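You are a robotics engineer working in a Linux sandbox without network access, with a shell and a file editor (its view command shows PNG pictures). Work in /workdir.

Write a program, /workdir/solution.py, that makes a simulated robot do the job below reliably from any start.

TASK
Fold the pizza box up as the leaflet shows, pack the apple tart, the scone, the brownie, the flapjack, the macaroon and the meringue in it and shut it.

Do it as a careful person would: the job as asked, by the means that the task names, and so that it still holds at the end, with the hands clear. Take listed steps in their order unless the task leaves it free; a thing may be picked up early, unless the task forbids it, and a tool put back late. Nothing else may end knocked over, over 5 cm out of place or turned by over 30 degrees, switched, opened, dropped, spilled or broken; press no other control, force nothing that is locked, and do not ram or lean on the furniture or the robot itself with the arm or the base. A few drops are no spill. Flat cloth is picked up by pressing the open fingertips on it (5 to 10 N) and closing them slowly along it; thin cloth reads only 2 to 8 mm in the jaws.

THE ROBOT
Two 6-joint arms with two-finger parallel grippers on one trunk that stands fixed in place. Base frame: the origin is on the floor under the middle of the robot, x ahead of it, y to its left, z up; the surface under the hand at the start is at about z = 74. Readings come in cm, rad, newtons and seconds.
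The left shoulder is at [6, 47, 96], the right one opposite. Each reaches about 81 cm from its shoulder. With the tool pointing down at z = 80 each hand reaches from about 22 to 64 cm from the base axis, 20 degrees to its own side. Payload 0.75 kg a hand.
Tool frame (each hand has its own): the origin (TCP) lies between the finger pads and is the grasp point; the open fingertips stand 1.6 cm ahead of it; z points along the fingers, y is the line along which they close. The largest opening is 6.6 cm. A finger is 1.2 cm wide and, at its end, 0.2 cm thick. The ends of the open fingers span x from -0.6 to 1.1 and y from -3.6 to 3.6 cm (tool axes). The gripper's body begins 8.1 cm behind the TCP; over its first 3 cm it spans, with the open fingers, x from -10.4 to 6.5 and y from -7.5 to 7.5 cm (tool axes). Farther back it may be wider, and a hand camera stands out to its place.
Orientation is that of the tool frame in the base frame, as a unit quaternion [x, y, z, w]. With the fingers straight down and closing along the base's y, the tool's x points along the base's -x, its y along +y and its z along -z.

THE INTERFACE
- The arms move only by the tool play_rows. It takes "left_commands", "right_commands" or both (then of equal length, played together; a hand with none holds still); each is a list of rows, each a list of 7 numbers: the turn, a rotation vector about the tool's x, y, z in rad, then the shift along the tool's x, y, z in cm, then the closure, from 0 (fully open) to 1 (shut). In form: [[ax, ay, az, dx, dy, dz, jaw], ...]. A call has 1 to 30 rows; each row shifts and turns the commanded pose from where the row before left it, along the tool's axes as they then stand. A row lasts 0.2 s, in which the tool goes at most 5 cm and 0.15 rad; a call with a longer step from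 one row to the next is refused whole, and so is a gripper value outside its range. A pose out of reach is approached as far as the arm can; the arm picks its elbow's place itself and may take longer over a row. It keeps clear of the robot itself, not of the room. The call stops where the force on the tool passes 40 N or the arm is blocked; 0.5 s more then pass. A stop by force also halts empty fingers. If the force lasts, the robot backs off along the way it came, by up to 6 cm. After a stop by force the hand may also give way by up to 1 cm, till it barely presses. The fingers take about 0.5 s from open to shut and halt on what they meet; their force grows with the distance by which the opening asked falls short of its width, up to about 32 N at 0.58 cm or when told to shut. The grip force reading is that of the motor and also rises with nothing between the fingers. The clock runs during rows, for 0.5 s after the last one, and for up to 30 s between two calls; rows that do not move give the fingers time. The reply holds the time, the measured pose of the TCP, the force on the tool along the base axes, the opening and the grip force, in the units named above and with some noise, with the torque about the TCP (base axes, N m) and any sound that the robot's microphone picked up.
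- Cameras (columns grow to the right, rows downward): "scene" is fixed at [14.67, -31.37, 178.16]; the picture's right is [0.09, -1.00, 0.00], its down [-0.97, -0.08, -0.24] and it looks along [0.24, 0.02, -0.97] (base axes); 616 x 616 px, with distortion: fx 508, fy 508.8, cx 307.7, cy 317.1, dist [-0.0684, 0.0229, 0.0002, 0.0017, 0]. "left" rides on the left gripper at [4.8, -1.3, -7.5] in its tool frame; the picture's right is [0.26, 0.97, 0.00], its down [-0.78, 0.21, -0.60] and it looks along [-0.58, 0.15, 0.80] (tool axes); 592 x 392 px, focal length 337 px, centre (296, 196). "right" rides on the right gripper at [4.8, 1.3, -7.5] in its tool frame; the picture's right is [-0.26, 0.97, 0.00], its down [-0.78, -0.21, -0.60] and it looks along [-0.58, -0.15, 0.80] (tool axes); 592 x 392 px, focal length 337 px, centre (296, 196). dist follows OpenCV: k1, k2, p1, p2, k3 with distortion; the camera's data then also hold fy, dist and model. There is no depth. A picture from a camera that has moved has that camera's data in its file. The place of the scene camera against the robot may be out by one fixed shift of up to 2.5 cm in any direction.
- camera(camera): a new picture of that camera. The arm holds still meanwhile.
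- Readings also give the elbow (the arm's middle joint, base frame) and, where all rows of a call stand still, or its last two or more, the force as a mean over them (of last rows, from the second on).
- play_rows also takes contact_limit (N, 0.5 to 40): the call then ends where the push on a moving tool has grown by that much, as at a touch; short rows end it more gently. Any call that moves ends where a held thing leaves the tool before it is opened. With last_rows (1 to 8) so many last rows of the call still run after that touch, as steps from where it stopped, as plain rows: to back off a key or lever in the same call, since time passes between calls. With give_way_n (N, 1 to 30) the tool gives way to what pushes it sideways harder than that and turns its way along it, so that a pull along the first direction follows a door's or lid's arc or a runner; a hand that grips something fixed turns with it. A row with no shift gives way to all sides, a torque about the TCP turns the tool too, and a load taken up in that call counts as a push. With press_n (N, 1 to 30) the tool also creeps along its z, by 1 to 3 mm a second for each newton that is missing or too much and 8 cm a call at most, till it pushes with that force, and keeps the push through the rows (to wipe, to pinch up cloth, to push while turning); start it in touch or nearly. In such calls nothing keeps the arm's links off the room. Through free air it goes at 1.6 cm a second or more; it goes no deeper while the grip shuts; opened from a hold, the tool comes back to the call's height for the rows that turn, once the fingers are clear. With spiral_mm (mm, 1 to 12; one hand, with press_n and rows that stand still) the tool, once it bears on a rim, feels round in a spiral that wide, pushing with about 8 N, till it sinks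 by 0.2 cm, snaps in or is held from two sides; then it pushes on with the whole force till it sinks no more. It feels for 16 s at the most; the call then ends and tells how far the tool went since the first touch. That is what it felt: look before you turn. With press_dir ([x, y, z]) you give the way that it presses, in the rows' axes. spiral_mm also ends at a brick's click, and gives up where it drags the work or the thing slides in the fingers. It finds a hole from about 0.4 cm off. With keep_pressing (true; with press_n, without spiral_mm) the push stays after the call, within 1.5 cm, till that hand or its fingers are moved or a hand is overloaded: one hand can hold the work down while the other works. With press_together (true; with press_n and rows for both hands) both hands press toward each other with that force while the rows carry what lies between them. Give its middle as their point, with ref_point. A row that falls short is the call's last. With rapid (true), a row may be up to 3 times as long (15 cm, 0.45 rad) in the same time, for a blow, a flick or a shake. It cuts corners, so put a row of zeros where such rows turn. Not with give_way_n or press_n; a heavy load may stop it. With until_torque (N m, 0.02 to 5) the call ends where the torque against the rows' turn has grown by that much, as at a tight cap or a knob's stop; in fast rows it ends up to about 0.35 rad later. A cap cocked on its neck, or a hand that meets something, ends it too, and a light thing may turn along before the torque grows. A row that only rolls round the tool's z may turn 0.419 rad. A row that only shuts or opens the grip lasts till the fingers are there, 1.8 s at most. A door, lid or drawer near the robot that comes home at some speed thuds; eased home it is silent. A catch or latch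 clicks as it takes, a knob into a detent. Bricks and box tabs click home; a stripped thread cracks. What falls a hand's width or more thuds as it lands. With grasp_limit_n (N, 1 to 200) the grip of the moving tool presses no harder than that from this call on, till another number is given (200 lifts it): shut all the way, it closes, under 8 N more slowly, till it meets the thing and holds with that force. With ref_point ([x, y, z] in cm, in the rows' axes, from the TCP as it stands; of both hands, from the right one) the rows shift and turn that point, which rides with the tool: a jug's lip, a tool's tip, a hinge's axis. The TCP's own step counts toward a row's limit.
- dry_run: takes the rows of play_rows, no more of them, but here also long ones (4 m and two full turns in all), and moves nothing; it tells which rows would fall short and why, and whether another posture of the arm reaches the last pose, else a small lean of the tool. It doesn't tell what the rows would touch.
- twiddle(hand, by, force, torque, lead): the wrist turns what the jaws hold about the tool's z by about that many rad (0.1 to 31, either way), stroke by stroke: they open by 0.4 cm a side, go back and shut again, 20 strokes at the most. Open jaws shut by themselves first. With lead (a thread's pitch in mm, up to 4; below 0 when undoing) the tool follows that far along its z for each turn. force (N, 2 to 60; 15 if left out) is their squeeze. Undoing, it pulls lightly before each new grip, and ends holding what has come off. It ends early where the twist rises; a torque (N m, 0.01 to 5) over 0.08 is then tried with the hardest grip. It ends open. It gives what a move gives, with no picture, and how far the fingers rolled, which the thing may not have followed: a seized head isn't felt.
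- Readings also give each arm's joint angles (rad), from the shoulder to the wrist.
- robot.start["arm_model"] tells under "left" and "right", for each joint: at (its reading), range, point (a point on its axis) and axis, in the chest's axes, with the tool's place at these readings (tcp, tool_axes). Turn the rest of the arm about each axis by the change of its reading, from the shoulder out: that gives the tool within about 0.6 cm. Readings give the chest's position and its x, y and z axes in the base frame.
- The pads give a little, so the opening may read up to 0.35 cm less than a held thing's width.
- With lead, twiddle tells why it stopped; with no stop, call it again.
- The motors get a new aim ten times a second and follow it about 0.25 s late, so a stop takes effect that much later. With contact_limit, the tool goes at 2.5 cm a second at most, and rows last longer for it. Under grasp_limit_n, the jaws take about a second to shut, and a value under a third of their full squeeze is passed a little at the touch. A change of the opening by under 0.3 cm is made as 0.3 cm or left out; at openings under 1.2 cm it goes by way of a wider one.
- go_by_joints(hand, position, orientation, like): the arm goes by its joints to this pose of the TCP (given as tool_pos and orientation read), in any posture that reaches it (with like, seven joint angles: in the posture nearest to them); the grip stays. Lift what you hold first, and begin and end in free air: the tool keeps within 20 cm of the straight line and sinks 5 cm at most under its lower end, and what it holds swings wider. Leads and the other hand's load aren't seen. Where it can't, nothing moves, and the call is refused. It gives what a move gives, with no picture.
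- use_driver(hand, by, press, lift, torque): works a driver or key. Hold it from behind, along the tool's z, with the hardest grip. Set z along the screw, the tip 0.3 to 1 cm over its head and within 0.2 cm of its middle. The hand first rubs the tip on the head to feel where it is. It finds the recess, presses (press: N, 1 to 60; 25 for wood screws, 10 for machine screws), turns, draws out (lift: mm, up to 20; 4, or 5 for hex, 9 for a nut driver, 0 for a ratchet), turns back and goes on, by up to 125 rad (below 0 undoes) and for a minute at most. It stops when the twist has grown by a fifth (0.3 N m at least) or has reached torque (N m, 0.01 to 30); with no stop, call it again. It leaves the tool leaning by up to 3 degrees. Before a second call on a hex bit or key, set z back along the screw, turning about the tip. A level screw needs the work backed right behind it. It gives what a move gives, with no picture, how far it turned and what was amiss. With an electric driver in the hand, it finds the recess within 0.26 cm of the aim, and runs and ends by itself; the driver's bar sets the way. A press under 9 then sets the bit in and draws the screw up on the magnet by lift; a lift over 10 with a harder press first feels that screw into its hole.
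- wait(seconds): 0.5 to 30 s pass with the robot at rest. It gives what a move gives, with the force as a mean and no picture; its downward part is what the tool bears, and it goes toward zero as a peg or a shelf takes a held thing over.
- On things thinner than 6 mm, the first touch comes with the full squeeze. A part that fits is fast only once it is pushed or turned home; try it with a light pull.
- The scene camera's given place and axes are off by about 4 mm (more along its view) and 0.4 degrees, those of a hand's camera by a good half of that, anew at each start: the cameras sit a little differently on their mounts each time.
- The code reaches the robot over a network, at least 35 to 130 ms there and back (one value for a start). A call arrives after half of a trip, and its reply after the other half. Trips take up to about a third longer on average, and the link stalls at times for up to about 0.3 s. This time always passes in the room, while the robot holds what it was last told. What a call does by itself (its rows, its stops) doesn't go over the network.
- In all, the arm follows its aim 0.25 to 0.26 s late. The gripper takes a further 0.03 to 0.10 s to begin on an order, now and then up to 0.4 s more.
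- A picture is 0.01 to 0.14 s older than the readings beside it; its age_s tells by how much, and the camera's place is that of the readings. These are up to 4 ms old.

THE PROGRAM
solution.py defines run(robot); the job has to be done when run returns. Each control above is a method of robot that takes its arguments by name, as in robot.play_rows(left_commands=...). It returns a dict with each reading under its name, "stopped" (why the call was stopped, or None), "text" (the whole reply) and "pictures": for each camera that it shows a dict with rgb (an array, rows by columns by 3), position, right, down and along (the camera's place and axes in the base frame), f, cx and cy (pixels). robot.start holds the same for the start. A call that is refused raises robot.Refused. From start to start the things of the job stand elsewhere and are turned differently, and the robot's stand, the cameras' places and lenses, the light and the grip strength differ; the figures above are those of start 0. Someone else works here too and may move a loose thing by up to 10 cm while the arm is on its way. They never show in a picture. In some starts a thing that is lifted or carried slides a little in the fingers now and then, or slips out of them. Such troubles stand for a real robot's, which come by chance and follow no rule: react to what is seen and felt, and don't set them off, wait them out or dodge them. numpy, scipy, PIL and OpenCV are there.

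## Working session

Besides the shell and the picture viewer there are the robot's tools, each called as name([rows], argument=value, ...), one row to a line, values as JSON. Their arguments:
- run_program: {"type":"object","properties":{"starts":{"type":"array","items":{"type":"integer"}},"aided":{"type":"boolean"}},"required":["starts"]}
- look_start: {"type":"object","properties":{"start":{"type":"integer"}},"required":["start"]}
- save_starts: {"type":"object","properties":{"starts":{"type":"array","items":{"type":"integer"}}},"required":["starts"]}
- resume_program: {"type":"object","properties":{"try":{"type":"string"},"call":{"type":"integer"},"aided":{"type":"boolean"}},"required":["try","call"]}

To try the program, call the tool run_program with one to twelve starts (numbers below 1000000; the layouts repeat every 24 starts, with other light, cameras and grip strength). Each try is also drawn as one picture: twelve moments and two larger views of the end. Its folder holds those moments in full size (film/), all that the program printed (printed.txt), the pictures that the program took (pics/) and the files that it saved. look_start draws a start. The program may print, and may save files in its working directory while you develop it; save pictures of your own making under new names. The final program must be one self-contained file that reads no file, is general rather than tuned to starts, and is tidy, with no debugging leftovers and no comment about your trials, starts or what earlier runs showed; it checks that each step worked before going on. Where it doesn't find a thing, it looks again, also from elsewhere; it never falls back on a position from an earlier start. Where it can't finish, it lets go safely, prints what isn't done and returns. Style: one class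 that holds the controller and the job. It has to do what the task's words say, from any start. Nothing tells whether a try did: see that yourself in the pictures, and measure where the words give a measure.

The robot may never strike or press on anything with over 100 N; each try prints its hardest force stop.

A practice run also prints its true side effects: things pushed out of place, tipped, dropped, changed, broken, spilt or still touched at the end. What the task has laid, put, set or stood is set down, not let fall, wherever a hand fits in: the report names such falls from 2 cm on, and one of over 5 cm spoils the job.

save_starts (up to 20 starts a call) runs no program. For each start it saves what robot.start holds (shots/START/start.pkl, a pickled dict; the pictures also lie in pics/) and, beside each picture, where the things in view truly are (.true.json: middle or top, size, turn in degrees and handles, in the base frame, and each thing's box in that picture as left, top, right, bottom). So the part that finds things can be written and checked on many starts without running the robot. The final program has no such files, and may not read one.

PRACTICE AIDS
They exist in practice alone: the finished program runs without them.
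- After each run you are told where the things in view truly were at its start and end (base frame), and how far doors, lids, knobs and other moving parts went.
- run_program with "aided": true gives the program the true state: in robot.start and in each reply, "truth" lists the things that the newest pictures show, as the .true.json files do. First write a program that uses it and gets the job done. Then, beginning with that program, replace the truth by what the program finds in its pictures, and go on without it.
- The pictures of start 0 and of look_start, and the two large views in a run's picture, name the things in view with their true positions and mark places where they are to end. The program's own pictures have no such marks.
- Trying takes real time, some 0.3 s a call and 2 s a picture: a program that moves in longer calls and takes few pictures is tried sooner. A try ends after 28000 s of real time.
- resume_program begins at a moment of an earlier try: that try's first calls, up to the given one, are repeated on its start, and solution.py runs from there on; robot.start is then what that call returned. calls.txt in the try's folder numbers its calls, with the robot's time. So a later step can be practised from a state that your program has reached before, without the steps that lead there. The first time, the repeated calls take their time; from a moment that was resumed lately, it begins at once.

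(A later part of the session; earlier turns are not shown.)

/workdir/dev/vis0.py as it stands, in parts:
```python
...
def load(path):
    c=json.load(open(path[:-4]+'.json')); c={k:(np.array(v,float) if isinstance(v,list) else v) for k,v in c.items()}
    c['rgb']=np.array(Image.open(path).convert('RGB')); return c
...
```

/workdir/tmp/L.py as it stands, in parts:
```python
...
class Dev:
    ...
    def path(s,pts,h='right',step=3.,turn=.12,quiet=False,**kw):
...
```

```bash
cd /workdir; for k in 58 53; do echo "=== $k"; awk '/mark crease_front/{p=1} p{print} /mark lock_front/{exit}' runs/091_start$k/log.txt | cut -c1-200 | head -75; done
```

```text
=== 58
== mark crease_front at call 477, t=779.1
-- roll_in t=779
480 on: op 4.80/0 F[0 1 2] M[-0.1 0. -0.1] [-0.2 -0.7 7. ][-0.2 -5. 4.9] box 37.6,-47.0,184.1 Fw=48 Rs=89 Wt=50 Ls=89 Rfe=86 Iw=41 Lfe=86
481 lever (1.3, 6.1, 4.6, 27, 0): op 4.50/0 F[1 2 2] M[-0.1 0.1 -0. ] [-0.1 0.8 6.3][-0.1 -3.2 4.2] box 37.7,-47.0,183.8 Fw=56 Rs=89 Wt=58 Ls=88 Rfe=87 Iw=47 Lfe=86
482 lever (2.6, 5.75, 4.3, 27, 0): op 4.19/0 F[3 2 -2] M[-0.1 0.1 -0.1] [-0.2 1.4 5.9][-0.2 -2.4 4. ] box 37.7,-47.7,184.1 Fw=61 Rs=88 Wt=60 Ls=88 Rfe=87 Iw=49 Lfe=87
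483 lever (3.8, 5.3, 4.1, 25, 1): op 4.22/0 F[3 3 -1] M[-0.1 0.1 0. ] [-0.2 1.9 5.5][-0.2 -1.9 3.8] box 37.8,-48.5,184.2 Fw=65 Rs=88 Wt=62 Ls=88 Rfe=88 Iw=51 Lfe=87
484 lever (4.8, 4.7, 3.9, 22, 2): op 3.94/2 F[2 3 2] M[-0.1 0.1 -0. ] [-0.2 2.3 5. ][-0.2 -1.3 3.6] box 37.8,-48.9,184.1 Fw=72 Rs=90 Wt=64 Ls=90 Rfe=94 Iw=53 Lfe=94
485 lever (5.2, 4.2, 3.8, 19, 2): op 3.75/6 F[4 1 -1] M[-0.1 0.1 0. ] [-0.2 2.8 4.4][-0.2 -0.8 3.2] box 37.8,-49.0,184.1 Fw=78 Rs=91 Wt=63 Ls=92 Rfe=89 Iw=60 Lfe=89
486 lever (5.5, 3.7, 3.6, 16, 2): op 3.72/1 F[1 2 6] M[-0.3 0.1 -0. ] [-0.3 2.7 4.3][-0.3 -0.9 3.2] box 37.8,-49.2,183.8 Fw=79 Rs=91 Wt=59 Ls=92 Rfe=89 Iw=65 Lfe=89
  [487] STOP row 2: the held thing left the tool; the commanded pose is now the mea
488 lever (5.7, 2.9, 3.3, 12, 2): op 3.35/1 F[0 -1 5] M[-0.1 -0. 0.1] [-0.1 2.8 3.3][-0.1 -0.5 2.6] box 38.0,-49.7,183.8 Fw=84 Rs=91 Wt=64 Ls=92 Rfe=89 Iw=73 Lfe=90
489 lever (5.6, 2.1, 2.9, 6, 2): op 2.98/0 F[3 0 2] M[-0. 0.1 -0. ] [-0.2 2.6 2.4][-0.2 -0.4 2.1] box 37.9,-49.7,183.9 Fw=87 Rs=91 Wt=73 Ls=92 Rfe=90 Iw=76 Lfe=90
490 lever (4.9, 2.0, 2.2, -2, 0): op 2.05/3 F[4 1 -2] M[-0.1 0.1 0. ] [-0.2 1.8 2.4][-0.2 -0.3 2.5] box 38.0,-49.7,184.1 z74.3 t1 Fw=88 Rs=91 Wt=77 Ls=92 Rfe=90 Iw=85 Lfe=90
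  [491] STOP row 1: the held thing left the tool; the commanded pose is now the mea
492 lever (4.3, 2.0, 1.8, -8, 0): op 1.80/5 F[-1 -2 1] M[-0.1 -0.2 0. ] [-0.2 1.5 2.3][-0.2 -0.3 2.6] box 38.1,-49.6,184.1 z74.3 t1 Fw=89 Rs=91 Wt=79 Ls=92 Rfe=90 Iw=89 Lfe=90
493 pinch: op 0.96/14 F[-2 0 2] M[-0.2 0. 0. ] [-0.2 0.7 2.4][-0.2 -0.2 2.5] box 38.0,-49.9,184.5 z74.3 t1 Fw=90 Rs=91 Wt=70 Ls=92 Rfe=90 Iw=110 Lfe=90
494 rocked: op 0.84/23 F[-2 0 1] M[0.1 -0.3 -0. ] [-0.2 0.7 2.2][-0.2 -0.2 2.2] box 37.6,-49.9,184.2 Fw=90 Rs=91 Wt=67 Ls=92 Rfe=90 Iw=113 Lfe=90
495 slide 17: op 0.84/24 F[5 1 25] M[0.1 -0. 0. ] [-0.2 0.7 2.2][-0.2 -0.1 2.2] box 37.6,-49.9,184.2 Fw=90 Rs=91 Wt=70 Ls=92 Rfe=90 Iw=110 Lfe=90
496 slide 13: op 0.84/24 F[2 0 24] M[0. -0.1 0. ] [-0.2 0.7 2.2][-0.2 -0.1 2.2] box 37.6,-49.9,184.2 Fw=90 Rs=91 Wt=71 Ls=92 Rfe=90 Iw=109 Lfe=90
497 slide 10: op 0.84/24 F[2 0 27] M[-0.1 0.2 0. ] [-0.2 0.7 2.1][-0.2 -0.1 2.1] box 37.6,-49.9,184.2 Fw=90 Rs=91 Wt=72 Ls=92 Rfe=90 Iw=108 Lfe=90
498 slide 8: op 0.84/24 F[2 0 27] M[-0. 0.2 0. ] [-0.2 0.7 2.1][-0.2 -0.2 2.1] box 37.6,-49.9,184.2 Fw=90 Rs=91 Wt=74 Ls=92 Rfe=90 Iw=106 Lfe=90
499 slide 6: op 0.84/24 F[0 0 30] M[-0. 0.1 0. ] [-0.2 0.7 2.1][-0.2 -0.2 2.1] box 37.6,-49.9,184.2 Fw=90 Rs=91 Wt=78 Ls=92 Rfe=90 Iw=103 Lfe=90
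500 open: op 6.60/0 F[-1 0 -2] M[0. -0.1 -0. ] [0.3 3.7 1.3][0.3 -2.9 1.2] box 37.6,-49.9,184.2 Fw=90 Rs=91 Wt=78 Ls=92 Rfe=90 Iw=101 Lfe=90
501 off: op 6.60/0 F[0 1 -3] M[0. -0.1 0. ] [0.2 3.7 7.1][0.2 -2.9 7.1] box 37.6,-49.9,184.2 Fw=90 Rs=91 Wt=78 Ls=92 Rfe=90 Iw=101 Lfe=90
-- find_box t=812
506 LOOK26 q 0.88 err [ 0.05 -0.33] -0.4 Fw=85/90 Iw=120/101
   CHEAT inner wall 120 -> 89
-- seat_front t=823
  [511] !! heard: click, click
511 press 10: op 6.57/0 F[-1 1 12] M[0. -0.3 -0. ] [-3.1 0.6 5.4][3.5 0.6 5.4] box 37.6,-49.9,184.2 Fw=90 Rs=91 Wt=81 Ls=92 Iw=98 Rbe=-31 Lbe=-39
512 press 18: op 6.60/0 F[1 1 16] M[0.1 -0.4 -0. ] [-3.1 0.6 5.4][3.5 0.6 5.4] box 37.6,-49.9,184.2 Fw=90 Rs=91 Wt=81 Ls=92 Iw=98 Rbe=-31 Lbe=-39
513 press 26: op 6.60/0 F[1 0 19] M[0. -0.5 -0. ] [-3.1 0.6 5.4][3.5 0.6 5.4] box 37.6,-49.9,184.2 Fw=90 Rs=91 Wt=84 Ls=92 Iw=95 Rbe=-31 Lbe=-39
514 press 31: op 6.60/0 F[4 0 22] M[0. -0.6 0. ] [-3.1 0.7 5.3][3.5 0.7 5.4] box 37.6,-49.9,184.2 Fw=90 Rs=91 Wt=88 Ls=92 Iw=91 Rbe=-31 Lbe=-39
515 press 31: op 6.60/0 F[2 1 26] M[0.1 -0.6 0.1] [-3.1 0.7 5.3][3.5 0.7 5.3] box 37.6,-49.9,184.2 Fw=90 Rs=91 Wt=92 Ls=92 Iw=87 Rbe=-31 Lbe=-39
517 off: op 6.60/0 F[0 1 -3] M[0. -0.1 -0. ] [-3. 0.7 9. ][3.6 0.6 9.1] box 37.6,-49.9,184.4 Fw=89 Rs=91 Wt=92 Ls=92 Iw=87 Rbe=-31 Lbe=-39
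520 LOOK27 q 0.87 err [ 0.02 -0.17] -0.5 Fw=86/89 Iw=119/87
   CHEAT inner wall 119 -> 89
== mark lock_front at call 521, t=845.6
=== 53
== mark crease_front at call 535, t=819.9
-- roll_in t=820
538 on: op 4.76/0 F[1 1 2] M[-0.1 0.1 -0.1] [-0.2 -0.4 6.7][-0.1 -4.6 4.6] box 38.2,-47.6,184.1 Rs=88 Rfe=86 Fw=52 Wt=27 Iw=69 Ls=84 Lfe=86
539 lever (1.3, 6.1, 4.6, 27, 0): op 4.76/0 F[3 2 1] M[-0.1 0. -0.1] [-0.2 1.4 6. ][-0.1 -2.9 3.8] box 38.1,-47.6,184.1 Rs=88 Rfe=87 Fw=65 Wt=31 Iw=78 Ls=84 Lfe=86
540 lever (2.6, 5.75, 4.3, 27, 0): op 4.46/0 F[3 2 0] M[-0.1 0.1 -0.1] [-0.2 2.5 5.7][-0.2 -1.5 3.7] box 38.1,-47.7,184.3 Rs=88 Rfe=88 Fw=70 Wt=32 Iw=79 Ls=84 Lfe=86
541 lever (3.8, 5.3, 4.1, 25, 1): op 4.21/2 F[4 2 2] M[-0.1 0.1 -0. ] [-0.2 2.8 5.4][-0.2 -1.1 3.6] box 38.2,-48.4,184.4 Rs=88 Rfe=88 Fw=75 Wt=32 Iw=81 Ls=86 Lfe=92
542 lever (4.8, 4.7, 3.9, 22, 2): op 3.76/4 F[1 0 -1] M[0. 0. -0.] [-0.2 2.8 4.6][-0.2 -0.7 3.2] box 38.3,-49.5,184.6 Rs=88 Rfe=89 Fw=78 Wt=34 Iw=90 Ls=88 Lfe=89
543 lever (5.2, 4.2, 3.8, 19, 2): op 3.69/1 F[3 3 -1] M[-0.1 0. 0. ] [-0.3 2.9 4.1][-0.2 -0.6 3. ] box 38.3,-49.7,184.7 Rs=89 Rfe=89 Fw=81 Wt=36 Iw=92 Ls=89 Lfe=89
544 lever (5.5, 3.7, 3.6, 16, 2): op 3.45/2 F[1 1 -2] M[0. -0. 0.] [-0.2 2.9 3.6][-0.2 -0.4 2.7] box 38.3,-50.1,184.6 Rs=89 Rfe=89 Fw=83 Wt=37 Iw=96 Ls=89 Lfe=89
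545 lever (5.7, 2.9, 3.3, 12, 2): op 3.18/1 F[2 2 1] M[-0.1 0.1 -0. ] [-0.2 2.8 2.9][-0.3 -0.3 2.3] box 38.3,-50.2,184.7 Rs=89 Rfe=89 Fw=86 Wt=40 Iw=102 Ls=89 Lfe=89
546 lever (5.6, 2.1, 2.9, 6, 2): op 2.77/2 F[3 0 1] M[-0.1 0.2 0. ] [-0.2 2.6 2.2][-0.2 -0.2 1.9] box 38.3,-50.4,184.7 Rs=89 Rfe=90 Fw=88 Wt=42 Iw=110 Ls=89 Lfe=89
547 lever (4.9, 2.0, 2.2, -2, 0): op 2.07/3 F[3 0 -3] M[-0.1 0.1 0. ] [-0.2 1.9 1.9][-0.2 -0.2 2. ] box 38.3,-50.6,184.7 Rs=89 Rfe=90 Fw=89 Wt=44 Iw=118 Ls=89 Lfe=90
548 lever (4.3, 2.0, 1.8, -8, 0): op 1.74/3 F[1 0 -1] M[-0.1 -0.1 0.1] [-0.2 1.5 1.9][-0.2 -0.2 2.2] box 38.3,-50.5,184.7 Rs=89 Rfe=90 Fw=90 Wt=44 Iw=124 Ls=89 Lfe=90
549 pinch: op 1.11/19 F[1 1 0] M[-0.2 0. 0. ] [-0.2 0.9 2. ][-0.2 -0.2 2.2] box 38.2,-50.6,184.7 Rs=89 Rfe=90 Fw=91 Wt=52 Iw=124 Ls=89 Lfe=90
550 rocked: op 0.80/33 F[-1 0 0] M[0.1 0.1 -0. ] [-0.2 0.7 2. ][-0.2 -0.1 2. ] box 38.0,-50.7,184.3 Rs=90 Rfe=90 Fw=91 Wt=58 Iw=122 Ls=89 Lfe=90
551 slide 17: op 0.82/18 F[6 1 18] M[-0. 0.2 0. ] [-0.2 0.8 1.9][-0.2 -0.1 1.9] box 38.0,-50.7,184.4 Rs=90 Rfe=90 Fw=90 Wt=60 Iw=120 Ls=89 Lfe=90
552 slide 13: op 0.85/14 F[4 1 17] M[-0. 0.1 -0.1] [-0.2 0.8 1.7][-0.2 -0.1 1.7] box 38.0,-50.7,184.4 Rs=90 Rfe=90 Fw=90 Wt=60 Iw=119 Ls=89 Lfe=90
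553 slide 10: op 0.88/11 F[6 1 13] M[0. 0.1 -0. ] [0. 0.8 1.2][0. -0.1 1.2] box 38.0,-50.7,184.4 Rs=90 Rfe=90 Fw=90 Wt=60 Iw=119 Ls=89 Lfe=90
554 slide 8: op 0.89/7 F[4 1 10] M[-0. 0.1 -0. ] [0.3 0.8 0.6][0.3 -0.1 0.7] box 37.9,-50.7,184.4 Rs=90 Rfe=90 Fw=90 Wt=60 Iw=119 Ls=89 Lfe=90
555 open: op 6.60/0 F[-1 0 1] M[-0.1 0. 0. ] [0.5 4.1 0.4][0.5 -2.5 0.5] box 37.7,-50.3,184.7 Rs=90 Rfe=87 Fw=56 Wt=33 Iw=71 Ls=87 Lfe=86
556 off: op 6.60/0 F[0 0 -2] M[0. -0.1 0. ] [0.3 3.7 6.5][0.3 -2.9 6.5] box 37.9,-50.7,184.6 Rs=90 Rfe=87 Fw=52 Wt=33 Iw=71 Ls=87 Lfe=86
-- find_box t=850
561 LOOK27 q 0.75 err [-0.08  3.  ] 0.1 Fw=91/52 Iw=95/71
   CHEAT front wall 91 -> 52
   CHEAT inner wall 95 -> 56
   CHEAT pose
-- slide_box right side 42 -44 180 t=860
563 astride: op 2.38/0 F[1 -1 2] M[0. 0.1 0. ] [-1.3 4. 2.7][1.1 4. 2.7] box 37.9,-50.7,184.6 Rs=90 Rfe=87 Fw=52 Wt=33 Iw=71 Rbe=-41 Ls=87
564 gripped: op 0.19/33 F[1 0 3] M[0.1 0. 0.1] [-0.2 4. 2.7][-0.1 4. 2.7] box 37.8,-50.7,184.4 Rs=91 Rfe=88 Fw=52 Wt=33 Iw=71 Rbe=-41 Ls=87
565 carried: op 0.18/33 F[3 -1 -2] M[0. 0.1 0.1] [-0.2 4. 2.7][-0. 4. 2.7] box 42.1,-44.1,179.9 Rs=92 Rfe=88 Fw=52 Wt=33 Iw=70 Rbe=-41 Ls=87
569 LOOK28 q 0.89 err [0.14 0.22] -0.0 Rs=92/92
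572 LOOK29 q 0.92 err [ 0.11 -0.27] 0.1 Fw=48/52 Iw=54/70
-- roll_in t=883
575 on: op 4.80/0 F[1 0 1] M[-0.1 0. -0.1] [-0.2 -0.4 6.8][-0.2 -4.7 4.7] box 42.1,-44.1,179.9 Rs=92 Rfe=88 Fw=52 Wt=33 Iw=70 Ls=87 Lbe=-10
576 lever (1.3, 6.1, 4.6, 27, 0): op 4.50/0 F[2 2 -1] M[-0.1 0.1 -0.1] [-0.3 1.4 6.1][-0.2 -2.6 4.1] box 42.1,-44.1,179.9 Rs=92 Rfe=89 Fw=59 Wt=35 Iw=76 Ls=87 Lbe=-10
577 lever (2.6, 5.75, 4.3, 27, 0): op 4.22/0 F[4 2 -2] M[-0.1 0. -0.1] [-0.2 1.5 5.8][-0.2 -2.2 3.8] box 42.1,-45.3,179.9 Rs=92 Rfe=89 Fw=61 Wt=36 Iw=79 Ls=87 Lbe=-10
578 lever (3.8, 5.3, 4.1, 25, 1): op 4.24/1 F[4 3 0] M[-0.1 0.1 -0. ] [-0.3 2.2 5.4][-0.2 -1.6 3.6] box 42.1,-45.7,179.9 Rs=92 Rfe=89 Fw=67 Wt=36 Iw=80 Ls=87 Lbe=-10
579 lever (4.8, 4.7, 3.9, 22, 2): op 3.75/6 F[3 4 2] M[-0.1 0.1 -0. ] [-0.2 2.5 4.7][-0.2 -0.9 3.3] box 42.0,-46.4,180.2 Rs=92 Rfe=89 Fw=75 Wt=35 Iw=88 Ls=92 Lbe=-10
580 lever (5.2, 4.2, 3.8, 19, 2): op 3.71/6 F[0 4 6] M[-0.3 0.1 -0.1] [-0.2 2.6 4.6][-0.2 -0.9 3.4] box 42.0,-46.4,180.2 Rs=92 Rfe=89 Fw=76 Wt=34 Iw=89 Ls=92 Lbe=-10
581 lever (5.5, 3.7, 3.6, 16, 2): op 3.69/4 F[-4 4 13] M[-0.4 0.2 -0.2] [-0.3 2.7 4.5][-0.2 -0.9 3.5] box 42.0,-46.4,180.2 Rs=92 Rfe=89 Fw=77 Wt=32 Iw=92 Ls=92 Lbe=-10
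582 relieve: op 3.67/4 F[1 0 -3] M[0. -0.1 0. ] [-0.3 2.7 4.9][-0.2 -0.9 3.9] box 42.1,-46.4,180.1 z74.3 t1 Rs=92 Rfe=89 Fw=77 Wt=32 Iw=91 Ls=92 Lbe=-10
  [583] STOP row 4: the held thing left the tool; the commanded pose is now the mea
584 lever (5.5, 3.7, 3.6, 16, 2): op 3.63/3 F[0 2 12] M[-0.2 0.2 -0.1] [-0.2 2.7 4.4][-0.2 -0.8 3.5] box 42.2,-46.6,179.8 Rs=92 Rfe=89 Fw=79 Wt=32 Iw=92 Ls=92 Lbe=-10
585 relieve: op 3.60/1 F[-1 0 -2] M[0. -0.1 0.1] [-0.3 2.5 5.3][-0.2 -1. 4.3] box 42.4,-46.7,179.4 z74.5 t2 Rs=92 Rfe=89 Fw=75 Wt=34 Iw=90 Ls=91 Lbe=-10
586 lever (5.5, 3.7, 3.6, 16, 2): op 3.58/1 F[-1 3 13] M[-0.3 0.2 -0.1] [-0.3 2.3 4.7][-0.2 -1.1 3.7] box 42.3,-47.0,179.5 Rs=92 Rfe=89 Fw=75 Wt=34 Iw=90 Ls=91 Lbe=-10
587 relieve: op 3.59/1 F[-1 0 -3] M[0. -0.1 0. ] [-0.3 2.1 5.4][-0.2 -1.3 4.4] box 42.6,-47.1,178.9 z74.3 t1 Rs=92 Rfe=89 Fw=72 Wt=34 Iw=88 Ls=90 Lbe=-10
588 lever (5.5, 3.7, 3.6, 16, 2): op 3.61/2 F[-1 0 17] M[-0.3 0.1 -0. ] [-0.3 2.1 4.8][-0.3 -1.4 3.9] box 42.5,-47.4,179.1 Rs=92 Rfe=89 Fw=74 Wt=34 Iw=89 Ls=90 Lbe=-10
589 relieve: op 3.59/1 F[0 0 -2] M[0. -0. -0.] [-0.3 2. 5.7][-0.3 -1.5 4.8] box 42.7,-47.4,178.6 z74.5 t2 Rs=92 Rfe=89 Fw=71 Wt=34 Iw=87 Ls=89 Lbe=-10
590 open: op 6.58/1 F[2 1 -1] M[0. -0. -0.] [-0.3 3.3 6.1][-0.2 -3. 4.4] box 42.7,-47.5,178.5 Rs=92 Rfe=89 Fw=55 Wt=34 Iw=71 Ls=87 Lbe=-10
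591 off: op 6.58/0 F[-1 0 -3] M[0. -0.1 0.1] [-0.7 3.1 12.7][-0.6 -3.3 11. ] box 42.6,-47.6,179.1 Rs=92 Rfe=88 Fw=52 Wt=34 Iw=71 Ls=87 Lbe=-10
-- find_box t=910
596 LOOK30 q 0.90 err [ 0.13 -0.23] 0.2 Fw=49/52 Iw=56/71
-- roll_in t=918
599 on: op 4.79/0 F[2 1 2] M[-0.1 0.1 -0. ] [-0.4 -0.5 7. ][-0.4 -4.7 4.8] box 42.6,-47.6,179.1 Rs=92 Rfe=88 Fw=52 Wt=34 Iw=71 Ls=87 Lbe=-10
600 lever (1.3, 6.1, 4.6, 27, 0): op 4.48/0 F[4 2 -2] M[-0.1 0.1 -0.1] [-0.3 1.1 6.2][-0.3 -2.8 4.1] box 42.6,-47.6,179.1 Rs=92 Rfe=89 Fw=58 Wt=35 Iw=75 Ls=87 Lbe=-10
601 lever (2.6, 5.75, 4.3, 27, 0): op 4.20/0 F[4 3 -2] M[-0.1 0.1 -0.1] [-0.3 1.5 5.8][-0.3 -2.2 3.9] box 42.6,-48.5,178.9 Rs=92 Rfe=89 Fw=62 Wt=36 Iw=78 Ls=87 Lbe=-10
602 lever (3.8, 5.3, 4.1, 25, 1): op 4.22/0 F[4 3 1] M[-0.2 0.1 -0. ] [-0.3 2.2 5.5][-0.3 -1.6 3.7] box 42.6,-49.1,179.1 Rs=92 Rfe=89 Fw=67 Wt=36 Iw=80 Ls=87 Lbe=-10
603 lever (4.8, 4.7, 3.9, 22, 2): op 3.95/1 F[2 3 0] M[-0.2 0.1 -0.1] [-0.3 2.5 4.9][-0.3 -1.2 3.5] box 42.6,-49.6,179.1 Rs=92 Rfe=89 Fw=74 Wt=36 Iw=83 Ls=91 Lbe=-10
  [604] STOP row 2: the held thing left the tool; the commanded pose is now the mea
605 lever (5.2, 4.2, 3.8, 19, 2): op 3.84/1 F[2 2 4] M[-0.2 0.1 -0. ] [-0.4 2.8 4.6][-0.3 -0.9 3.4] box 42.7,-49.7,178.9 Rs=92 Rfe=89 Fw=77 Wt=33 Iw=90 Ls=92 Lbe=-10
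606 lever (5.5, 3.7, 3.6, 16, 2): op 3.73/7 F[3 4 3] M[-0.2 0.2 -0. ] [-0.4 2.7 4.5][-0.3 -0.8 3.5] box 42.7,-50.1,178.9 Rs=92 Rfe=89 Fw=78 Wt=31 Iw=92 Ls=92 Lbe=-10
607 lever (5.7, 2.9, 3.3, 12, 2): op 3.62/10 F[-5 3 15] M[-0.3 0.3 -0.1] [-0.4 2.8 4.4][-0.3 -0.7 3.7] box 42.8,-50.1,178.9 Rs=92 Rfe=89 Fw=80 Wt=24 Iw=100 Ls=92 Lbe=-10
608 relieve: op 3.52/6 F[0 0 -2] M[-0.1 -0.1 0. ] [-0.4 2.8 5.2][-0.3 -0.7 4.5] box 42.9,-50.0,178.6 z74.5 t2 Rs=92 Rfe=89 Fw=80 Wt=27 Iw=97 Bw=2 Ls=92 Lbe=-10
609 lever (5.7, 2.9, 3.3, 12, 2): op 3.46/4 F[-4 2 24] M[-0.3 0.2 -0.1] [-0.4 2.7 4.4][-0.3 -0.7 3.7] box 42.9,-50.2,178.6 Rs=92 Rfe=89 Fw=80 Wt=28 Iw=96 Ls=92 Lbe=-10
610 relieve: op 3.39/3 F[0 1 -3] M[-0.1 -0. 0. ] [-0.4 2. 5.3][-0.3 -1.3 4.6] box 43.1,-50.6,178.2 z74.4 t1 Rs=92 Rfe=89 Fw=74 Wt=29 Iw=94 Ls=91 Lbe=-10
611 lever (5.7, 2.9, 3.3, 12, 2): op 3.37/2 F[-6 2 28] M[-0.5 0.2 -0.1] [-0.4 2. 4.8][-0.4 -1.3 4.1] box 43.0,-50.7,178.2 Rs=92 Rfe=90 Fw=75 Wt=30 Iw=94 Ls=91 Lbe=-10
612 relieve: op 3.34/2 F[0 0 -2] M[-0. -0.1 0. ] [-0.5 1.9 5.6][-0.4 -1.4 5. ] box 43.2,-50.8,177.9 z74.5 t2 Rs=92 Rfe=89 Fw=73 Wt=33 Iw=90 Ls=90 Lbe=-10
613 lever (5.7, 2.9, 3.3, 12, 2): op 3.35/1 F[0 2 23] M[-0.4 0.2 -0. ] [-0.5 1.9 4.8][-0.4 -1.4 4.1] box 43.2,-51.0,177.9 Rs=92 Rfe=89 Fw=76 Wt=31 Iw=93 Ls=91 Lbe=-10
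614 relieve: op 3.34/1 F[1 0 -3] M[0. -0.1 0. ] [-0.5 1.9 5.6][-0.4 -1.4 5. ] box 43.4,-50.9,177.6 z74.5 t2 Rs=92 Rfe=89 Fw=73 Wt=34 Iw=88 Ls=90 Lbe=-10
615 open: op 6.60/0 F[1 0 -1] M[0. -0.1 0. ] [-0.4 3.3 6.1][-0.2 -3.2 4.8] box 43.4,-51.1,177.3 Rs=92 Rfe=89 Fw=54 Wt=34 Iw=71 Ls=87 Lbe=-10
616 off: op 6.60/0 F[0 0 -2] M[0. -0.1 0.1] [-0.7 3.1 12.4][-0.5 -3.4 11.1] box 43.4,-51.2,177.8 Rs=92 Rfe=89 Fw=52 Wt=34 Iw=71 Ls=87 Lbe=-10
-- find_box t=949
621 LOOK31 q 0.77 err [0.2  2.18] 0.1 Fw=76/52 Iw=16/71
   CHEAT front wall 76 -> 52
   CHEAT pose
```

```bash
cd /workdir; ls start0/pics; ls runs/091_start58 runs/091_start58/film; python3 - <<'E'
import json
d=json.load(open('shots/0/pics/000_scene.true.json')) if __import__('os').path.exists('shots/0/pics/000_scene.true.json') else None
if d:
    for t in (d if isinstance(d,list) else d.get('things',d)): print(t)
E
```

```text
000_left.json
000_left.png
000_right.json
000_right.png
000_scene.json
000_scene.png
runs/091_start58:
calls.txt
film
film.png
log.txt
looks.pkl
mark_crease_front.pkl
mark_fold_box.pkl
mark_fold_ears_back.pkl
mark_fold_ears_front.pkl
mark_fold_sides.pkl
mark_lock_front.pkl
mark_pack.pkl
mark_shut_box.pkl
mark_take_bearings.pkl
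pics
printed.txt
solution.py

runs/091_start58/film:
00_0s.png
01_49s.png
02_126s.png
03_201s.png
04_310s.png
05_605s.png
06_747s.png
07_1016s.png
08_1252s.png
09_1517s.png
10_1862s.png
11_1954s.png
{'name': 'pizza box', 'centre': [38.3, -37.9, 74.1], 'size': [19.3, 20.3, 0.3], 'yaw': 162.0, 'tilt': 0, 'foot_top_z': [74.0, 74.3], 'box': [284, 271, 387, 389]}
{'name': 'apple tart', 'centre': [32.2, 6.3, 74.9], 'size': [4.6, 4.6, 1.8], 'yaw': -103.0, 'tilt': 0, 'foot_top_z': [74.0, 75.8], 'box': [122, 326, 145, 347]}
{'name': 'pizza box inside', 'top': [38.3, -38.0, 74.3], 'size': [16.6, 16.6], 'yaw': 162.0}
{'name': 'scone', 'centre': [34.4, -3.4, 75.2], 'size': [4.3, 4.3, 2.5], 'yaw': -33.0, 'tilt': 0, 'foot_top_z': [74.0, 76.5], 'box': [169, 319, 192, 340]}
{'name': 'brownie', 'centre': [43.6, 3.1, 75.0], 'size': [4.0, 4.0, 2.1], 'yaw': -72.0, 'tilt': 0, 'foot_top_z': [74.0, 76.1], 'box': [145, 273, 168, 297]}
{'name': 'flapjack', 'centre': [35.6, -11.9, 74.9], 'size': [5.2, 3.0, 1.9], 'yaw': 0.0, 'tilt': 0, 'foot_top_z': [74.0, 75.9], 'box': [212, 314, 230, 341]}
{'name': 'macaroon', 'centre': [44.0, -8.9, 75.2], 'size': [4.2, 4.2, 2.5], 'yaw': -82.0, 'tilt': 0, 'foot_top_z': [74.0, 76.5], 'box': [202, 278, 224, 299]}
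{'name': 'meringue', 'centre': [54.5, -7.8, 75.2], 'size': [4.2, 4.2, 2.5], 'yaw': -95.0, 'tilt': 0, 'foot_top_z': [74.0, 76.5], 'box': [205, 232, 225, 252]}
{'name': 'pizza box right side', 'centre': [26.8, -34.0, 74.1], 'moves': 'turns', 'axis': [0.31, 0.95, 0.0], 'pivot': [29.1, -34.8, 74.1], 'now': 0.0, 'shut_open': [90.0, 0.0], 'box': [276, 350, 375, 410]}
{'name': 'pizza box back wall', 'centre': [34.3, -49.9, 74.1], 'moves': 'turns', 'axis': [-0.95, 0.31, 0.0], 'pivot': [35.1, -47.5, 74.1], 'now': -0.0, 'shut_open': [90.0, 0.0], 'box': [376, 303, 432, 398]}
{'name': 'pizza box left side', 'centre': [49.9, -41.7, 74.1], 'moves': 'turns', 'axis': [-0.31, -0.95, 0.0], 'pivot': [47.5, -40.9, 74.1], 'now': 0.0, 'shut_open': [90.0, 0.0], 'box': [324, 248, 410, 286]}
{'name': 'pizza box front wall', 'centre': [42.3, -25.8, 74.1], 'moves': 'turns', 'axis': [0.95, -0.31, 0.0], 'pivot': [41.5, -28.2, 74.1], 'now': -0.0, 'shut_open': [90.0, 0.0], 'box': [261, 258, 318, 349]}
{'name': 'pizza box right back ear', 'centre': [22.8, -46.0, 74.1], 'handles': [[22.5, -48.2, 74.1]], 'moves': 'turns', 'axis': [-0.95, 0.31, 0.0], 'pivot': [23.6, -43.4, 74.1], 'now': 0.0, 'shut_open': [90.0, 0.0], 'box': [366, 388, 400, 417]}
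{'name': 'pizza box wall top', 'centre': [43.2, -23.1, 74.1], 'moves': 'turns', 'axis': [0.95, -0.31, 0.0], 'pivot': [43.1, -23.5, 74.1], 'now': -0.0, 'shut_open': [90.0, 0.0], 'box': [260, 259, 298, 339]}
{'name': 'pizza box right front ear', 'centre': [30.8, -22.0, 74.1], 'handles': [[31.9, -19.9, 74.1]], 'moves': 'turns', 'axis': [0.95, -0.31, 0.0], 'pivot': [29.8, -24.7, 74.1], 'now': -0.0, 'shut_open': [90.0, 0.0], 'box': [252, 340, 285, 371]}
{'name': 'pizza box left back ear', 'centre': [45.9, -53.7, 74.1], 'handles': [[44.2, -55.4, 74.1]], 'moves': 'turns', 'axis': [-0.95, 0.31, 0.0], 'pivot': [46.8, -51.0, 74.1], 'now': 0.0, 'shut_open': [90.0, 0.0], 'box': [410, 285, 440, 312]}
```

```bash
cd /workdir; for k in 48 52 55 56; do echo "=== $k"; awk '/-- prise front wall/{p=1} /mark crease_front/{exit} p{print}' runs/091_start$k/log.txt | sed -E 's/ M\[[^]]*\]//; s/ (Rs|Ls|Rfe|Lfe|Rbe|Lbe)=-?[0-9]+//g' | cut -c1-150 | grep -v level | tail -28; done
```

```text
=== 48
454 rolled 7 held 6: op 5.61/17 F[-1 12 28] [-0.1 0.6 0.2][-0.1 -5. 0.8] box 40.4,-45.9,178.7 Fw=10 Wt=85 Iw=46
455 rolled 10 held 9: op 5.59/19 F[0 11 29] [-0.1 0.6 0.2][-0.1 -4.9 1.1] box 40.4,-45.9,178.7 Fw=13 Wt=86 Iw=46
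456 rolled 13 held 12: op 5.57/19 F[-2 11 29] [-0.1 0.6 0.2][-0.1 -4.9 1.4] box 40.4,-45.9,178.7 Fw=16 Wt=86 Iw=46
457 rolled 17 held 16: op 5.52/18 F[-1 10 29] [-0.1 0.5 0.3][-0.1 -4.8 1.8] box 40.4,-45.9,178.7 Fw=21 Wt=86 Iw=45
458 rolled 22 held 36: op 5.04/10 F[0 10 19] [-0.1 -0.1 0.3][-0.1 -4.8 2.1] box 40.4,-46.4,178.6 Fw=24 Wt=83 Iw=45
459 rolled 27 held 42: op 5.01/9 F[0 7 22] [-0.1 -0. 0.3][-0.1 -4.5 2.5] box 40.4,-46.4,178.6 Fw=29 Wt=83 Iw=44
460 rolled 33 held 46: op 4.97/8 F[0 6 21] [-0.1 -0.1 0.4][-0.1 -4.3 3. ] box 40.4,-46.4,178.6 Fw=35 Wt=83 Iw=42
461 rolled 39 held 51: op 4.95/6 F[0 5 20] [-0.1 -0.1 0.4][-0.1 -4. 3.4] box 40.4,-46.4,178.6 Fw=41 Wt=82 Iw=40
462 rolled 45 held 55: op 4.95/7 F[2 6 17] [-0.1 -0. 0.4][-0.1 -3.6 3.8] box 40.4,-46.4,178.6 Fw=46 Wt=81 Iw=40
463 rolled 48 held 56: op 4.95/7 F[-1 3 19] [-0.1 -0. 0.4][-0.1 -3.4 4. ] box 40.3,-46.4,178.4 Fw=48 Wt=80 Iw=40
466 off: op 6.60/0 F[0 0 -2] [0.5 -0.1 4. ][0.5 -6.6 4.6] box 40.3,-46.4,178.6 Fw=21 Wt=50 Iw=46
469 LOOK24 q 0.77 err [0.04 0.3 ] 0.3 Fw=28/21 Iw=40/46
   CHEAT inner wall 40 -> 48
-- prise front wall 27.7 t=774
479 pinch b -0.63: op 5.31/4 F[0 1 20] [0.1 0.7 0.3][0.1 -4.6 0. ] box 40.3,-46.4,178.4 Fw=24 Wt=50 Iw=46
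480 rolled 4 held 34: op 4.99/4 F[-1 2 19] [0.1 0.8 0.3][0.1 -4.2 0.6] box 40.3,-46.4,178.4 Fw=34 Wt=54 Iw=46
481 rolled 10 held 42: op 4.69/4 F[0 3 16] [0.1 0.5 0.3][0.1 -4.1 1. ] box 40.3,-46.5,178.6 Fw=41 Wt=54 Iw=46
482 rolled 16 held 53: op 4.16/4 F[0 4 10] [0.1 -0.1 0.4][0.1 -4.1 1.4] box 40.3,-46.8,178.7 Fw=45 Wt=54 Iw=46
483 rolled 22 held 59: op 4.12/7 F[0 4 13] [0. -0.1 0.4][0. -3.9 1.8] box 40.3,-46.8,178.7 Fw=52 Wt=56 Iw=46
484 rolled 28 held 65: op 4.09/6 F[0 2 15] [0. -0. 0.4][0. -3.7 2.2] box 40.3,-46.8,178.7 Fw=57 Wt=56 Iw=46
485 rolled 34 held 71: op 4.07/6 F[0 3 16] [0. -0. 0.4][0. -3.4 2.6] box 40.3,-46.8,178.7 Fw=64 Wt=56 Iw=46
486 rolled 40 held 78: op 4.05/5 F[0 3 18] [-0. 0.1 0.4][-0. -3.1 3. ] box 40.3,-46.8,178.7 Fw=70 Wt=56 Iw=46
487 rolled 46 held 83: op 4.00/3 F[0 3 15] [0. 0.1 0.4][-0. -2.7 3.3] box 40.3,-46.8,178.7 Fw=76 Wt=56 Iw=45
488 rolled 48 held 85: op 3.98/6 F[1 3 15] [0. 0.1 0.4][-0. -2.6 3.4] box 40.3,-46.8,178.7 Fw=79 Wt=56 Iw=45
491 off: op 6.60/0 F[0 0 -3] [0.5 0.1 6.1][0.4 -6.5 6.6] box 40.0,-47.0,179.0 Fw=40 Wt=50 Iw=45
494 LOOK25 q 0.78 err [0.08 0.46] 0.2 Fw=47/40 Iw=34/45
   CHEAT front wall 47 -> 40
   CHEAT inner wall 34 -> 47
=== 52
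483 rolled 1 held 0: op 5.81/18 F[-1 11 27] [0. 0.7 0.2][0. -5.1 0.2] box 38.0,-45.9,184.4 Fw=3 Wt=85 Iw=44
484 rolled 3 held 2: op 5.79/18 F[-3 11 31] [-0. 0.7 0.2][0. -5.1 0.4] box 38.0,-45.9,184.4 Fw=5 Wt=85 Iw=44
485 rolled 5 held 4: op 5.79/17 F[-2 11 31] [-0. 0.7 0.2][-0. -5.1 0.6] box 38.0,-45.9,184.4 Fw=7 Wt=85 Iw=44
486 rolled 7 held 6: op 5.78/17 F[-1 12 25] [0. 0.7 0.2][0.1 -5.1 0.9] box 38.0,-46.0,184.3 Fw=10 Wt=85 Iw=44
487 rolled 10 held 13: op 5.76/17 F[2 13 25] [0. 0.7 0.2][0.1 -5. 1.1] box 38.0,-46.0,184.3 Fw=13 Wt=85 Iw=44
488 rolled 13 held 16: op 5.74/16 F[-4 10 32] [0. 0.7 0.2][0. -4.9 1.4] box 38.0,-46.0,184.3 Fw=17 Wt=85 Iw=44
489 rolled 17 held 24: op 5.68/15 F[-1 11 27] [0. 0.7 0.3][0. -4.8 1.8] box 38.0,-46.0,184.3 Fw=21 Wt=85 Iw=44
490 rolled 22 held 46: op 5.17/5 F[-1 9 19] [-0. 0.1 0.3][-0. -4.8 2.1] box 38.1,-46.6,184.1 Fw=24 Wt=82 Iw=44
491 rolled 27 held 53: op 5.09/9 F[0 8 19] [-0. 0. 0.3][0. -4.6 2.5] box 38.1,-46.7,184.1 Fw=29 Wt=82 Iw=44
492 rolled 33 held 58: op 5.05/8 F[-1 5 20] [-0. 0. 0.3][0. -4.3 2.9] box 38.1,-46.7,184.1 Fw=34 Wt=82 Iw=42
493 rolled 39 held 63: op 5.02/7 F[-1 5 21] [-0. 0. 0.3][-0. -3.9 3.4] box 38.1,-46.7,184.1 Fw=41 Wt=82 Iw=40
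494 rolled 45 held 68: op 4.98/5 F[0 5 18] [0. 0. 0.4][0. -3.6 3.8] box 38.1,-46.7,184.1 Fw=47 Wt=81 Iw=39
495 rolled 48 held 70: op 4.94/4 F[-3 2 21] [0. -0. 0.4][0. -3.4 4. ] box 38.1,-46.7,184.1 Fw=49 Wt=80 Iw=39
498 off: op 6.44/0 F[0 0 -2] [0.7 -0.1 4. ][0.7 -6.5 4.6] box 37.8,-46.8,184.4 Fw=22 Wt=50 Iw=43
501 LOOK26 q 0.81 err [-0.07 -0.06] 0.1 Fw=20/22 Iw=44/43
-- prise front wall 20.3 t=792
513 pinch b -0.55: op 4.92/9 F[0 2 20] [-0.1 0.8 0.2][-0.2 -4.2 0. ] box 37.8,-46.8,184.4 Fw=30 Wt=52 Iw=43
514 rolled 3 held 17: op 4.83/6 F[-3 3 25] [-0.1 0.7 0.2][-0.2 -4.1 0.4] box 37.8,-46.8,184.4 Fw=36 Wt=52 Iw=43
515 rolled 8 held 27: op 4.73/9 F[-1 4 21] [-0.1 0.7 0.2][-0.2 -3.9 0.9] box 37.8,-46.8,184.4 Fw=42 Wt=52 Iw=43
516 rolled 14 held 36: op 4.48/5 F[0 4 16] [-0.1 0.6 0.3][-0.2 -3.7 1.3] box 37.8,-46.8,184.4 Fw=49 Wt=52 Iw=43
517 rolled 20 held 46: op 4.14/4 F[0 4 13] [-0.1 0.2 0.3][-0.2 -3.7 1.7] box 37.8,-47.0,184.6 Fw=54 Wt=52 Iw=43
518 rolled 26 held 55: op 3.88/5 F[0 4 15] [-0.2 -0. 0.4][-0.2 -3.5 2. ] box 37.8,-47.2,184.6 Fw=60 Wt=52 Iw=43
519 rolled 32 held 62: op 3.88/4 F[0 3 16] [-0.2 -0. 0.3][-0.2 -3.3 2.4] box 37.8,-47.2,184.6 Fw=66 Wt=52 Iw=43
520 rolled 38 held 70: op 3.86/4 F[1 3 15] [-0.1 0. 0.3][-0.2 -3. 2.7] box 37.8,-47.2,184.6 Fw=72 Wt=52 Iw=43
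521 rolled 44 held 77: op 3.74/8 F[-2 3 18] [-0.1 0.1 0.4][-0.2 -2.6 3. ] box 37.8,-47.2,184.6 Fw=79 Wt=52 Iw=43
522 rolled 48 held 81: op 3.76/7 F[0 3 17] [-0.1 0.1 0.4][-0.2 -2.5 3.1] box 37.8,-47.2,184.6 Fw=83 Wt=52 Iw=43
525 off: op 6.59/0 F[-1 0 -2] [-0.2 -0.2 6.1][-0.4 -6.7 6.7] box 37.6,-47.4,184.9 Fw=43 Wt=50 Iw=43
528 LOOK27 q 0.85 err [ 0.02 -0.02] 0.0 Fw=42/43 Iw=43/43
=== 55
498 rolled 7 held 6: op 5.81/19 F[-2 11 30] [0.2 0.8 0.3][0.1 -4.9 0.9] box 40.1,-49.9,184.1 Fw=10 Wt=88 Iw=41
499 rolled 10 held 9: op 5.78/18 F[0 12 30] [0.2 0.8 0.3][0.1 -4.9 1.2] box 40.1,-50.0,184.1 Fw=13 Wt=88 Iw=41
500 rolled 13 held 38: op 5.28/11 F[-2 9 24] [0.2 0.3 0.3][0.2 -4.8 1.4] box 40.2,-50.6,184.0 Fw=14 Wt=88 Iw=41
501 rolled 17 held 42: op 5.23/16 F[-1 10 22] [0.2 0.3 0.3][0.2 -4.7 1.8] box 40.2,-50.6,184.0 Fw=18 Wt=89 Iw=41
502 rolled 22 held 47: op 5.21/14 F[0 9 23] [0.2 0.3 0.3][0.1 -4.5 2.2] box 40.2,-50.6,184.0 Fw=24 Wt=89 Iw=39
503 rolled 27 held 53: op 5.06/9 F[-1 8 22] [0.2 0.1 0.4][0.2 -4.4 2.6] box 40.2,-50.7,184.0 Fw=28 Wt=87 Iw=38
504 rolled 33 held 57: op 5.02/7 F[2 8 20] [0.2 0.1 0.4][0.2 -4.1 3.1] box 40.2,-50.7,184.0 Fw=34 Wt=87 Iw=37
505 rolled 39 held 62: op 4.99/6 F[-2 4 22] [0.2 0.1 0.4][0.2 -3.8 3.5] box 40.2,-50.7,184.0 Fw=40 Wt=86 Iw=36
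506 rolled 45 held 66: op 4.92/4 F[0 5 17] [0.3 0.1 0.4][0.2 -3.4 3.9] box 40.2,-50.7,184.0 Fw=46 Wt=84 Iw=35
507 rolled 48 held 67: op 4.92/4 F[-3 2 20] [0.2 0.1 0.4][0.2 -3.3 4.1] box 40.2,-50.7,184.0 Fw=48 Wt=84 Iw=34
510 off: op 6.58/0 F[0 0 -3] [1. -0.1 4.2][0.8 -6.6 4.9] box 40.0,-50.8,184.1 Fw=21 Wt=55 Iw=40
513 LOOK26 q 0.71 err [-0.08  0.  ] -0.5 Fw=25/21 Iw=42/40
-- prise front wall 24.5 t=820
526 pinch b -0.49: op 5.57/6 F[0 1 19] [-0. 1.1 0.3][-0.1 -4.5 0.2] box 40.0,-50.8,184.1 Fw=23 Wt=58 Iw=40
527 rolled 4 held 26: op 5.47/7 F[0 4 21] [-0. 1.1 0.3][-0.1 -4.4 0.7] box 40.0,-50.8,184.1 Fw=30 Wt=59 Iw=40
528 rolled 10 held 33: op 5.40/4 F[-2 3 18] [-0. 1.1 0.3][-0.1 -4.2 1.3] box 40.0,-50.8,184.1 Fw=37 Wt=59 Iw=40
529 rolled 16 held 41: op 5.28/4 F[-1 3 17] [-0. 1.1 0.3][-0.1 -4. 1.8] box 40.0,-50.8,184.1 Fw=45 Wt=59 Iw=40
530 rolled 22 held 49: op 5.14/6 F[-1 3 18] [-0.1 1.1 0.4][-0.1 -3.7 2.3] box 40.0,-50.8,184.1 Fw=52 Wt=59 Iw=40
531 rolled 28 held 57: op 4.99/4 F[1 4 13] [-0. 1.1 0.4][-0.1 -3.3 2.8] box 40.0,-50.8,184.1 Fw=60 Wt=59 Iw=40
532 rolled 34 held 64: op 4.85/4 F[-1 2 17] [-0. 1.1 0.4][-0.1 -2.9 3.1] box 40.0,-50.8,184.1 Fw=67 Wt=59 Iw=40
533 rolled 40 held 72: op 4.66/4 F[0 3 13] [-0. 1.1 0.4][-0.1 -2.5 3.4] box 40.0,-50.8,184.1 Fw=74 Wt=59 Iw=40
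534 rolled 46 held 79: op 4.44/4 F[-1 3 16] [0. 0.9 0.5][-0.1 -2.1 3.7] box 40.0,-50.8,184.1 Fw=80 Wt=59 Iw=40
535 rolled 48 held 82: op 4.37/5 F[0 3 16] [0. 0.9 0.5][-0.1 -2. 3.7] box 40.0,-50.8,184.1 Fw=82 Wt=59 Iw=40
538 off: op 6.58/0 F[1 0 -2] [0.9 0.8 5.5][0.7 -5.7 6.3] box 39.9,-50.9,184.4 Fw=43 Wt=55 Iw=40
541 LOOK27 q 0.80 err [ 0.15 -0.52] -0.7 Fw=36/43 Iw=55/40
   CHEAT front wall 36 -> 43
   CHEAT inner wall 55 -> 48
   CHEAT pose
=== 56
497 rolled 3 held 2: op 5.89/18 F[-1 11 29] [-0. 0.8 0.3][-0. -5.1 0.4] box 41.5,-48.5,179.7 Fw=5 Wt=88 Iw=39
498 rolled 5 held 4: op 5.89/17 F[1 12 26] [0. 0.8 0.3][-0. -5. 0.7] box 41.5,-48.5,179.7 Fw=8 Wt=88 Iw=39
499 rolled 7 held 6: op 5.86/17 F[-2 11 31] [-0. 0.8 0.3][-0. -5. 0.9] box 41.5,-48.5,179.7 Fw=10 Wt=88 Iw=39
500 rolled 10 held 9: op 5.86/16 F[0 11 29] [-0. 0.9 0.3][-0. -4.9 1.2] box 41.5,-48.5,179.7 Fw=14 Wt=88 Iw=39
501 rolled 14 held 12: op 5.83/16 F[-1 12 27] [-0. 0.9 0.3][-0. -4.8 1.5] box 41.5,-48.5,179.7 Fw=18 Wt=88 Iw=39
502 rolled 18 held 16: op 5.80/15 F[-2 10 25] [-0. 0.9 0.3][-0. -4.7 1.9] box 41.5,-48.5,179.7 Fw=22 Wt=88 Iw=39
503 rolled 22 held 21: op 5.67/12 F[-1 10 21] [-0.1 0.8 0.3][-0.1 -4.5 2.4] box 41.5,-48.5,179.7 Fw=28 Wt=86 Iw=39
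504 rolled 28 held 27: op 5.64/11 F[-1 7 22] [-0. 0.8 0.3][-0. -4.2 2.9] box 41.5,-48.5,179.7 Fw=34 Wt=85 Iw=38
505 rolled 34 held 33: op 5.55/8 F[1 6 21] [-0. 0.8 0.4][-0. -3.8 3.4] box 41.5,-48.6,179.7 Fw=41 Wt=83 Iw=37
506 rolled 40 held 39: op 5.49/6 F[-2 4 21] [-0. 0.8 0.4][-0. -3.4 3.8] box 41.5,-48.6,179.7 Fw=48 Wt=81 Iw=37
507 rolled 46 held 45: op 5.39/4 F[-1 3 20] [-0. 0.9 0.4][-0. -3. 4.2] box 41.5,-48.6,179.7 Fw=55 Wt=80 Iw=36
508 rolled 48 held 47: op 5.33/6 F[1 3 17] [0. 0.8 0.4][-0. -2.8 4.3] box 41.5,-48.6,179.7 Fw=57 Wt=79 Iw=36
511 off: op 6.60/0 F[1 0 -3] [0.4 0.8 4.1][0.3 -5.8 4.7] box 41.3,-48.7,180.1 Fw=22 Wt=57 Iw=39
514 LOOK27 q 0.81 err [-0.21  0.04] -0.5 Fw=26/22 Iw=41/39
   CHEAT inner wall 41 -> 48
-- prise front wall 26.4 t=813
524 pinch b -0.42: op 5.67/6 F[-1 2 18] [0.3 1.2 0.3][0.2 -4.5 0. ] box 41.3,-48.6,180.2 Fw=22 Wt=58 Iw=39
525 rolled 4 held 27: op 5.58/4 F[1 3 16] [0.3 1.2 0.3][0.2 -4.4 0.6] box 41.3,-48.6,180.2 Fw=29 Wt=58 Iw=39
526 rolled 10 held 35: op 5.46/6 F[1 3 16] [0.3 1.2 0.3][0.2 -4.2 1.2] box 41.3,-48.6,180.2 Fw=37 Wt=58 Iw=39
527 rolled 16 held 42: op 5.30/6 F[-1 3 12] [0.3 1.1 0.3][0.2 -4. 1.7] box 41.3,-48.6,180.2 Fw=44 Wt=58 Iw=39
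528 rolled 22 held 50: op 5.18/6 F[-2 3 18] [0.3 1.1 0.3][0.2 -3.7 2.2] box 41.3,-48.6,180.2 Fw=52 Wt=58 Iw=39
529 rolled 28 held 58: op 4.99/5 F[1 4 13] [0.3 1.1 0.4][0.2 -3.4 2.6] box 41.3,-48.7,180.2 Fw=59 Wt=58 Iw=39
530 rolled 34 held 66: op 4.80/6 F[0 4 14] [0.3 1.1 0.4][0.2 -2.9 3. ] box 41.3,-48.7,180.2 Fw=67 Wt=58 Iw=39
531 rolled 40 held 72: op 4.62/5 F[2 3 13] [0.3 1. 0.4][0.2 -2.6 3.4] box 41.3,-48.7,180.1 Fw=73 Wt=58 Iw=39
532 rolled 46 held 80: op 4.46/5 F[0 2 14] [0.3 1. 0.4][0.2 -2.1 3.6] box 41.3,-48.7,180.1 Fw=80 Wt=58 Iw=39
533 rolled 48 held 83: op 4.40/3 F[-1 3 15] [0.3 1. 0.4][0.2 -2. 3.7] box 41.3,-48.7,180.1 Fw=82 Wt=58 Iw=39
536 off: op 6.60/0 F[0 0 -2] [0.2 0.8 6.4][0. -5.8 7. ] box 41.1,-48.8,180.4 Fw=42 Wt=57 Iw=39
539 LOOK28 q 0.91 err [ 0.09 -0.24] -0.3 Fw=38/42 Iw=51/39
```

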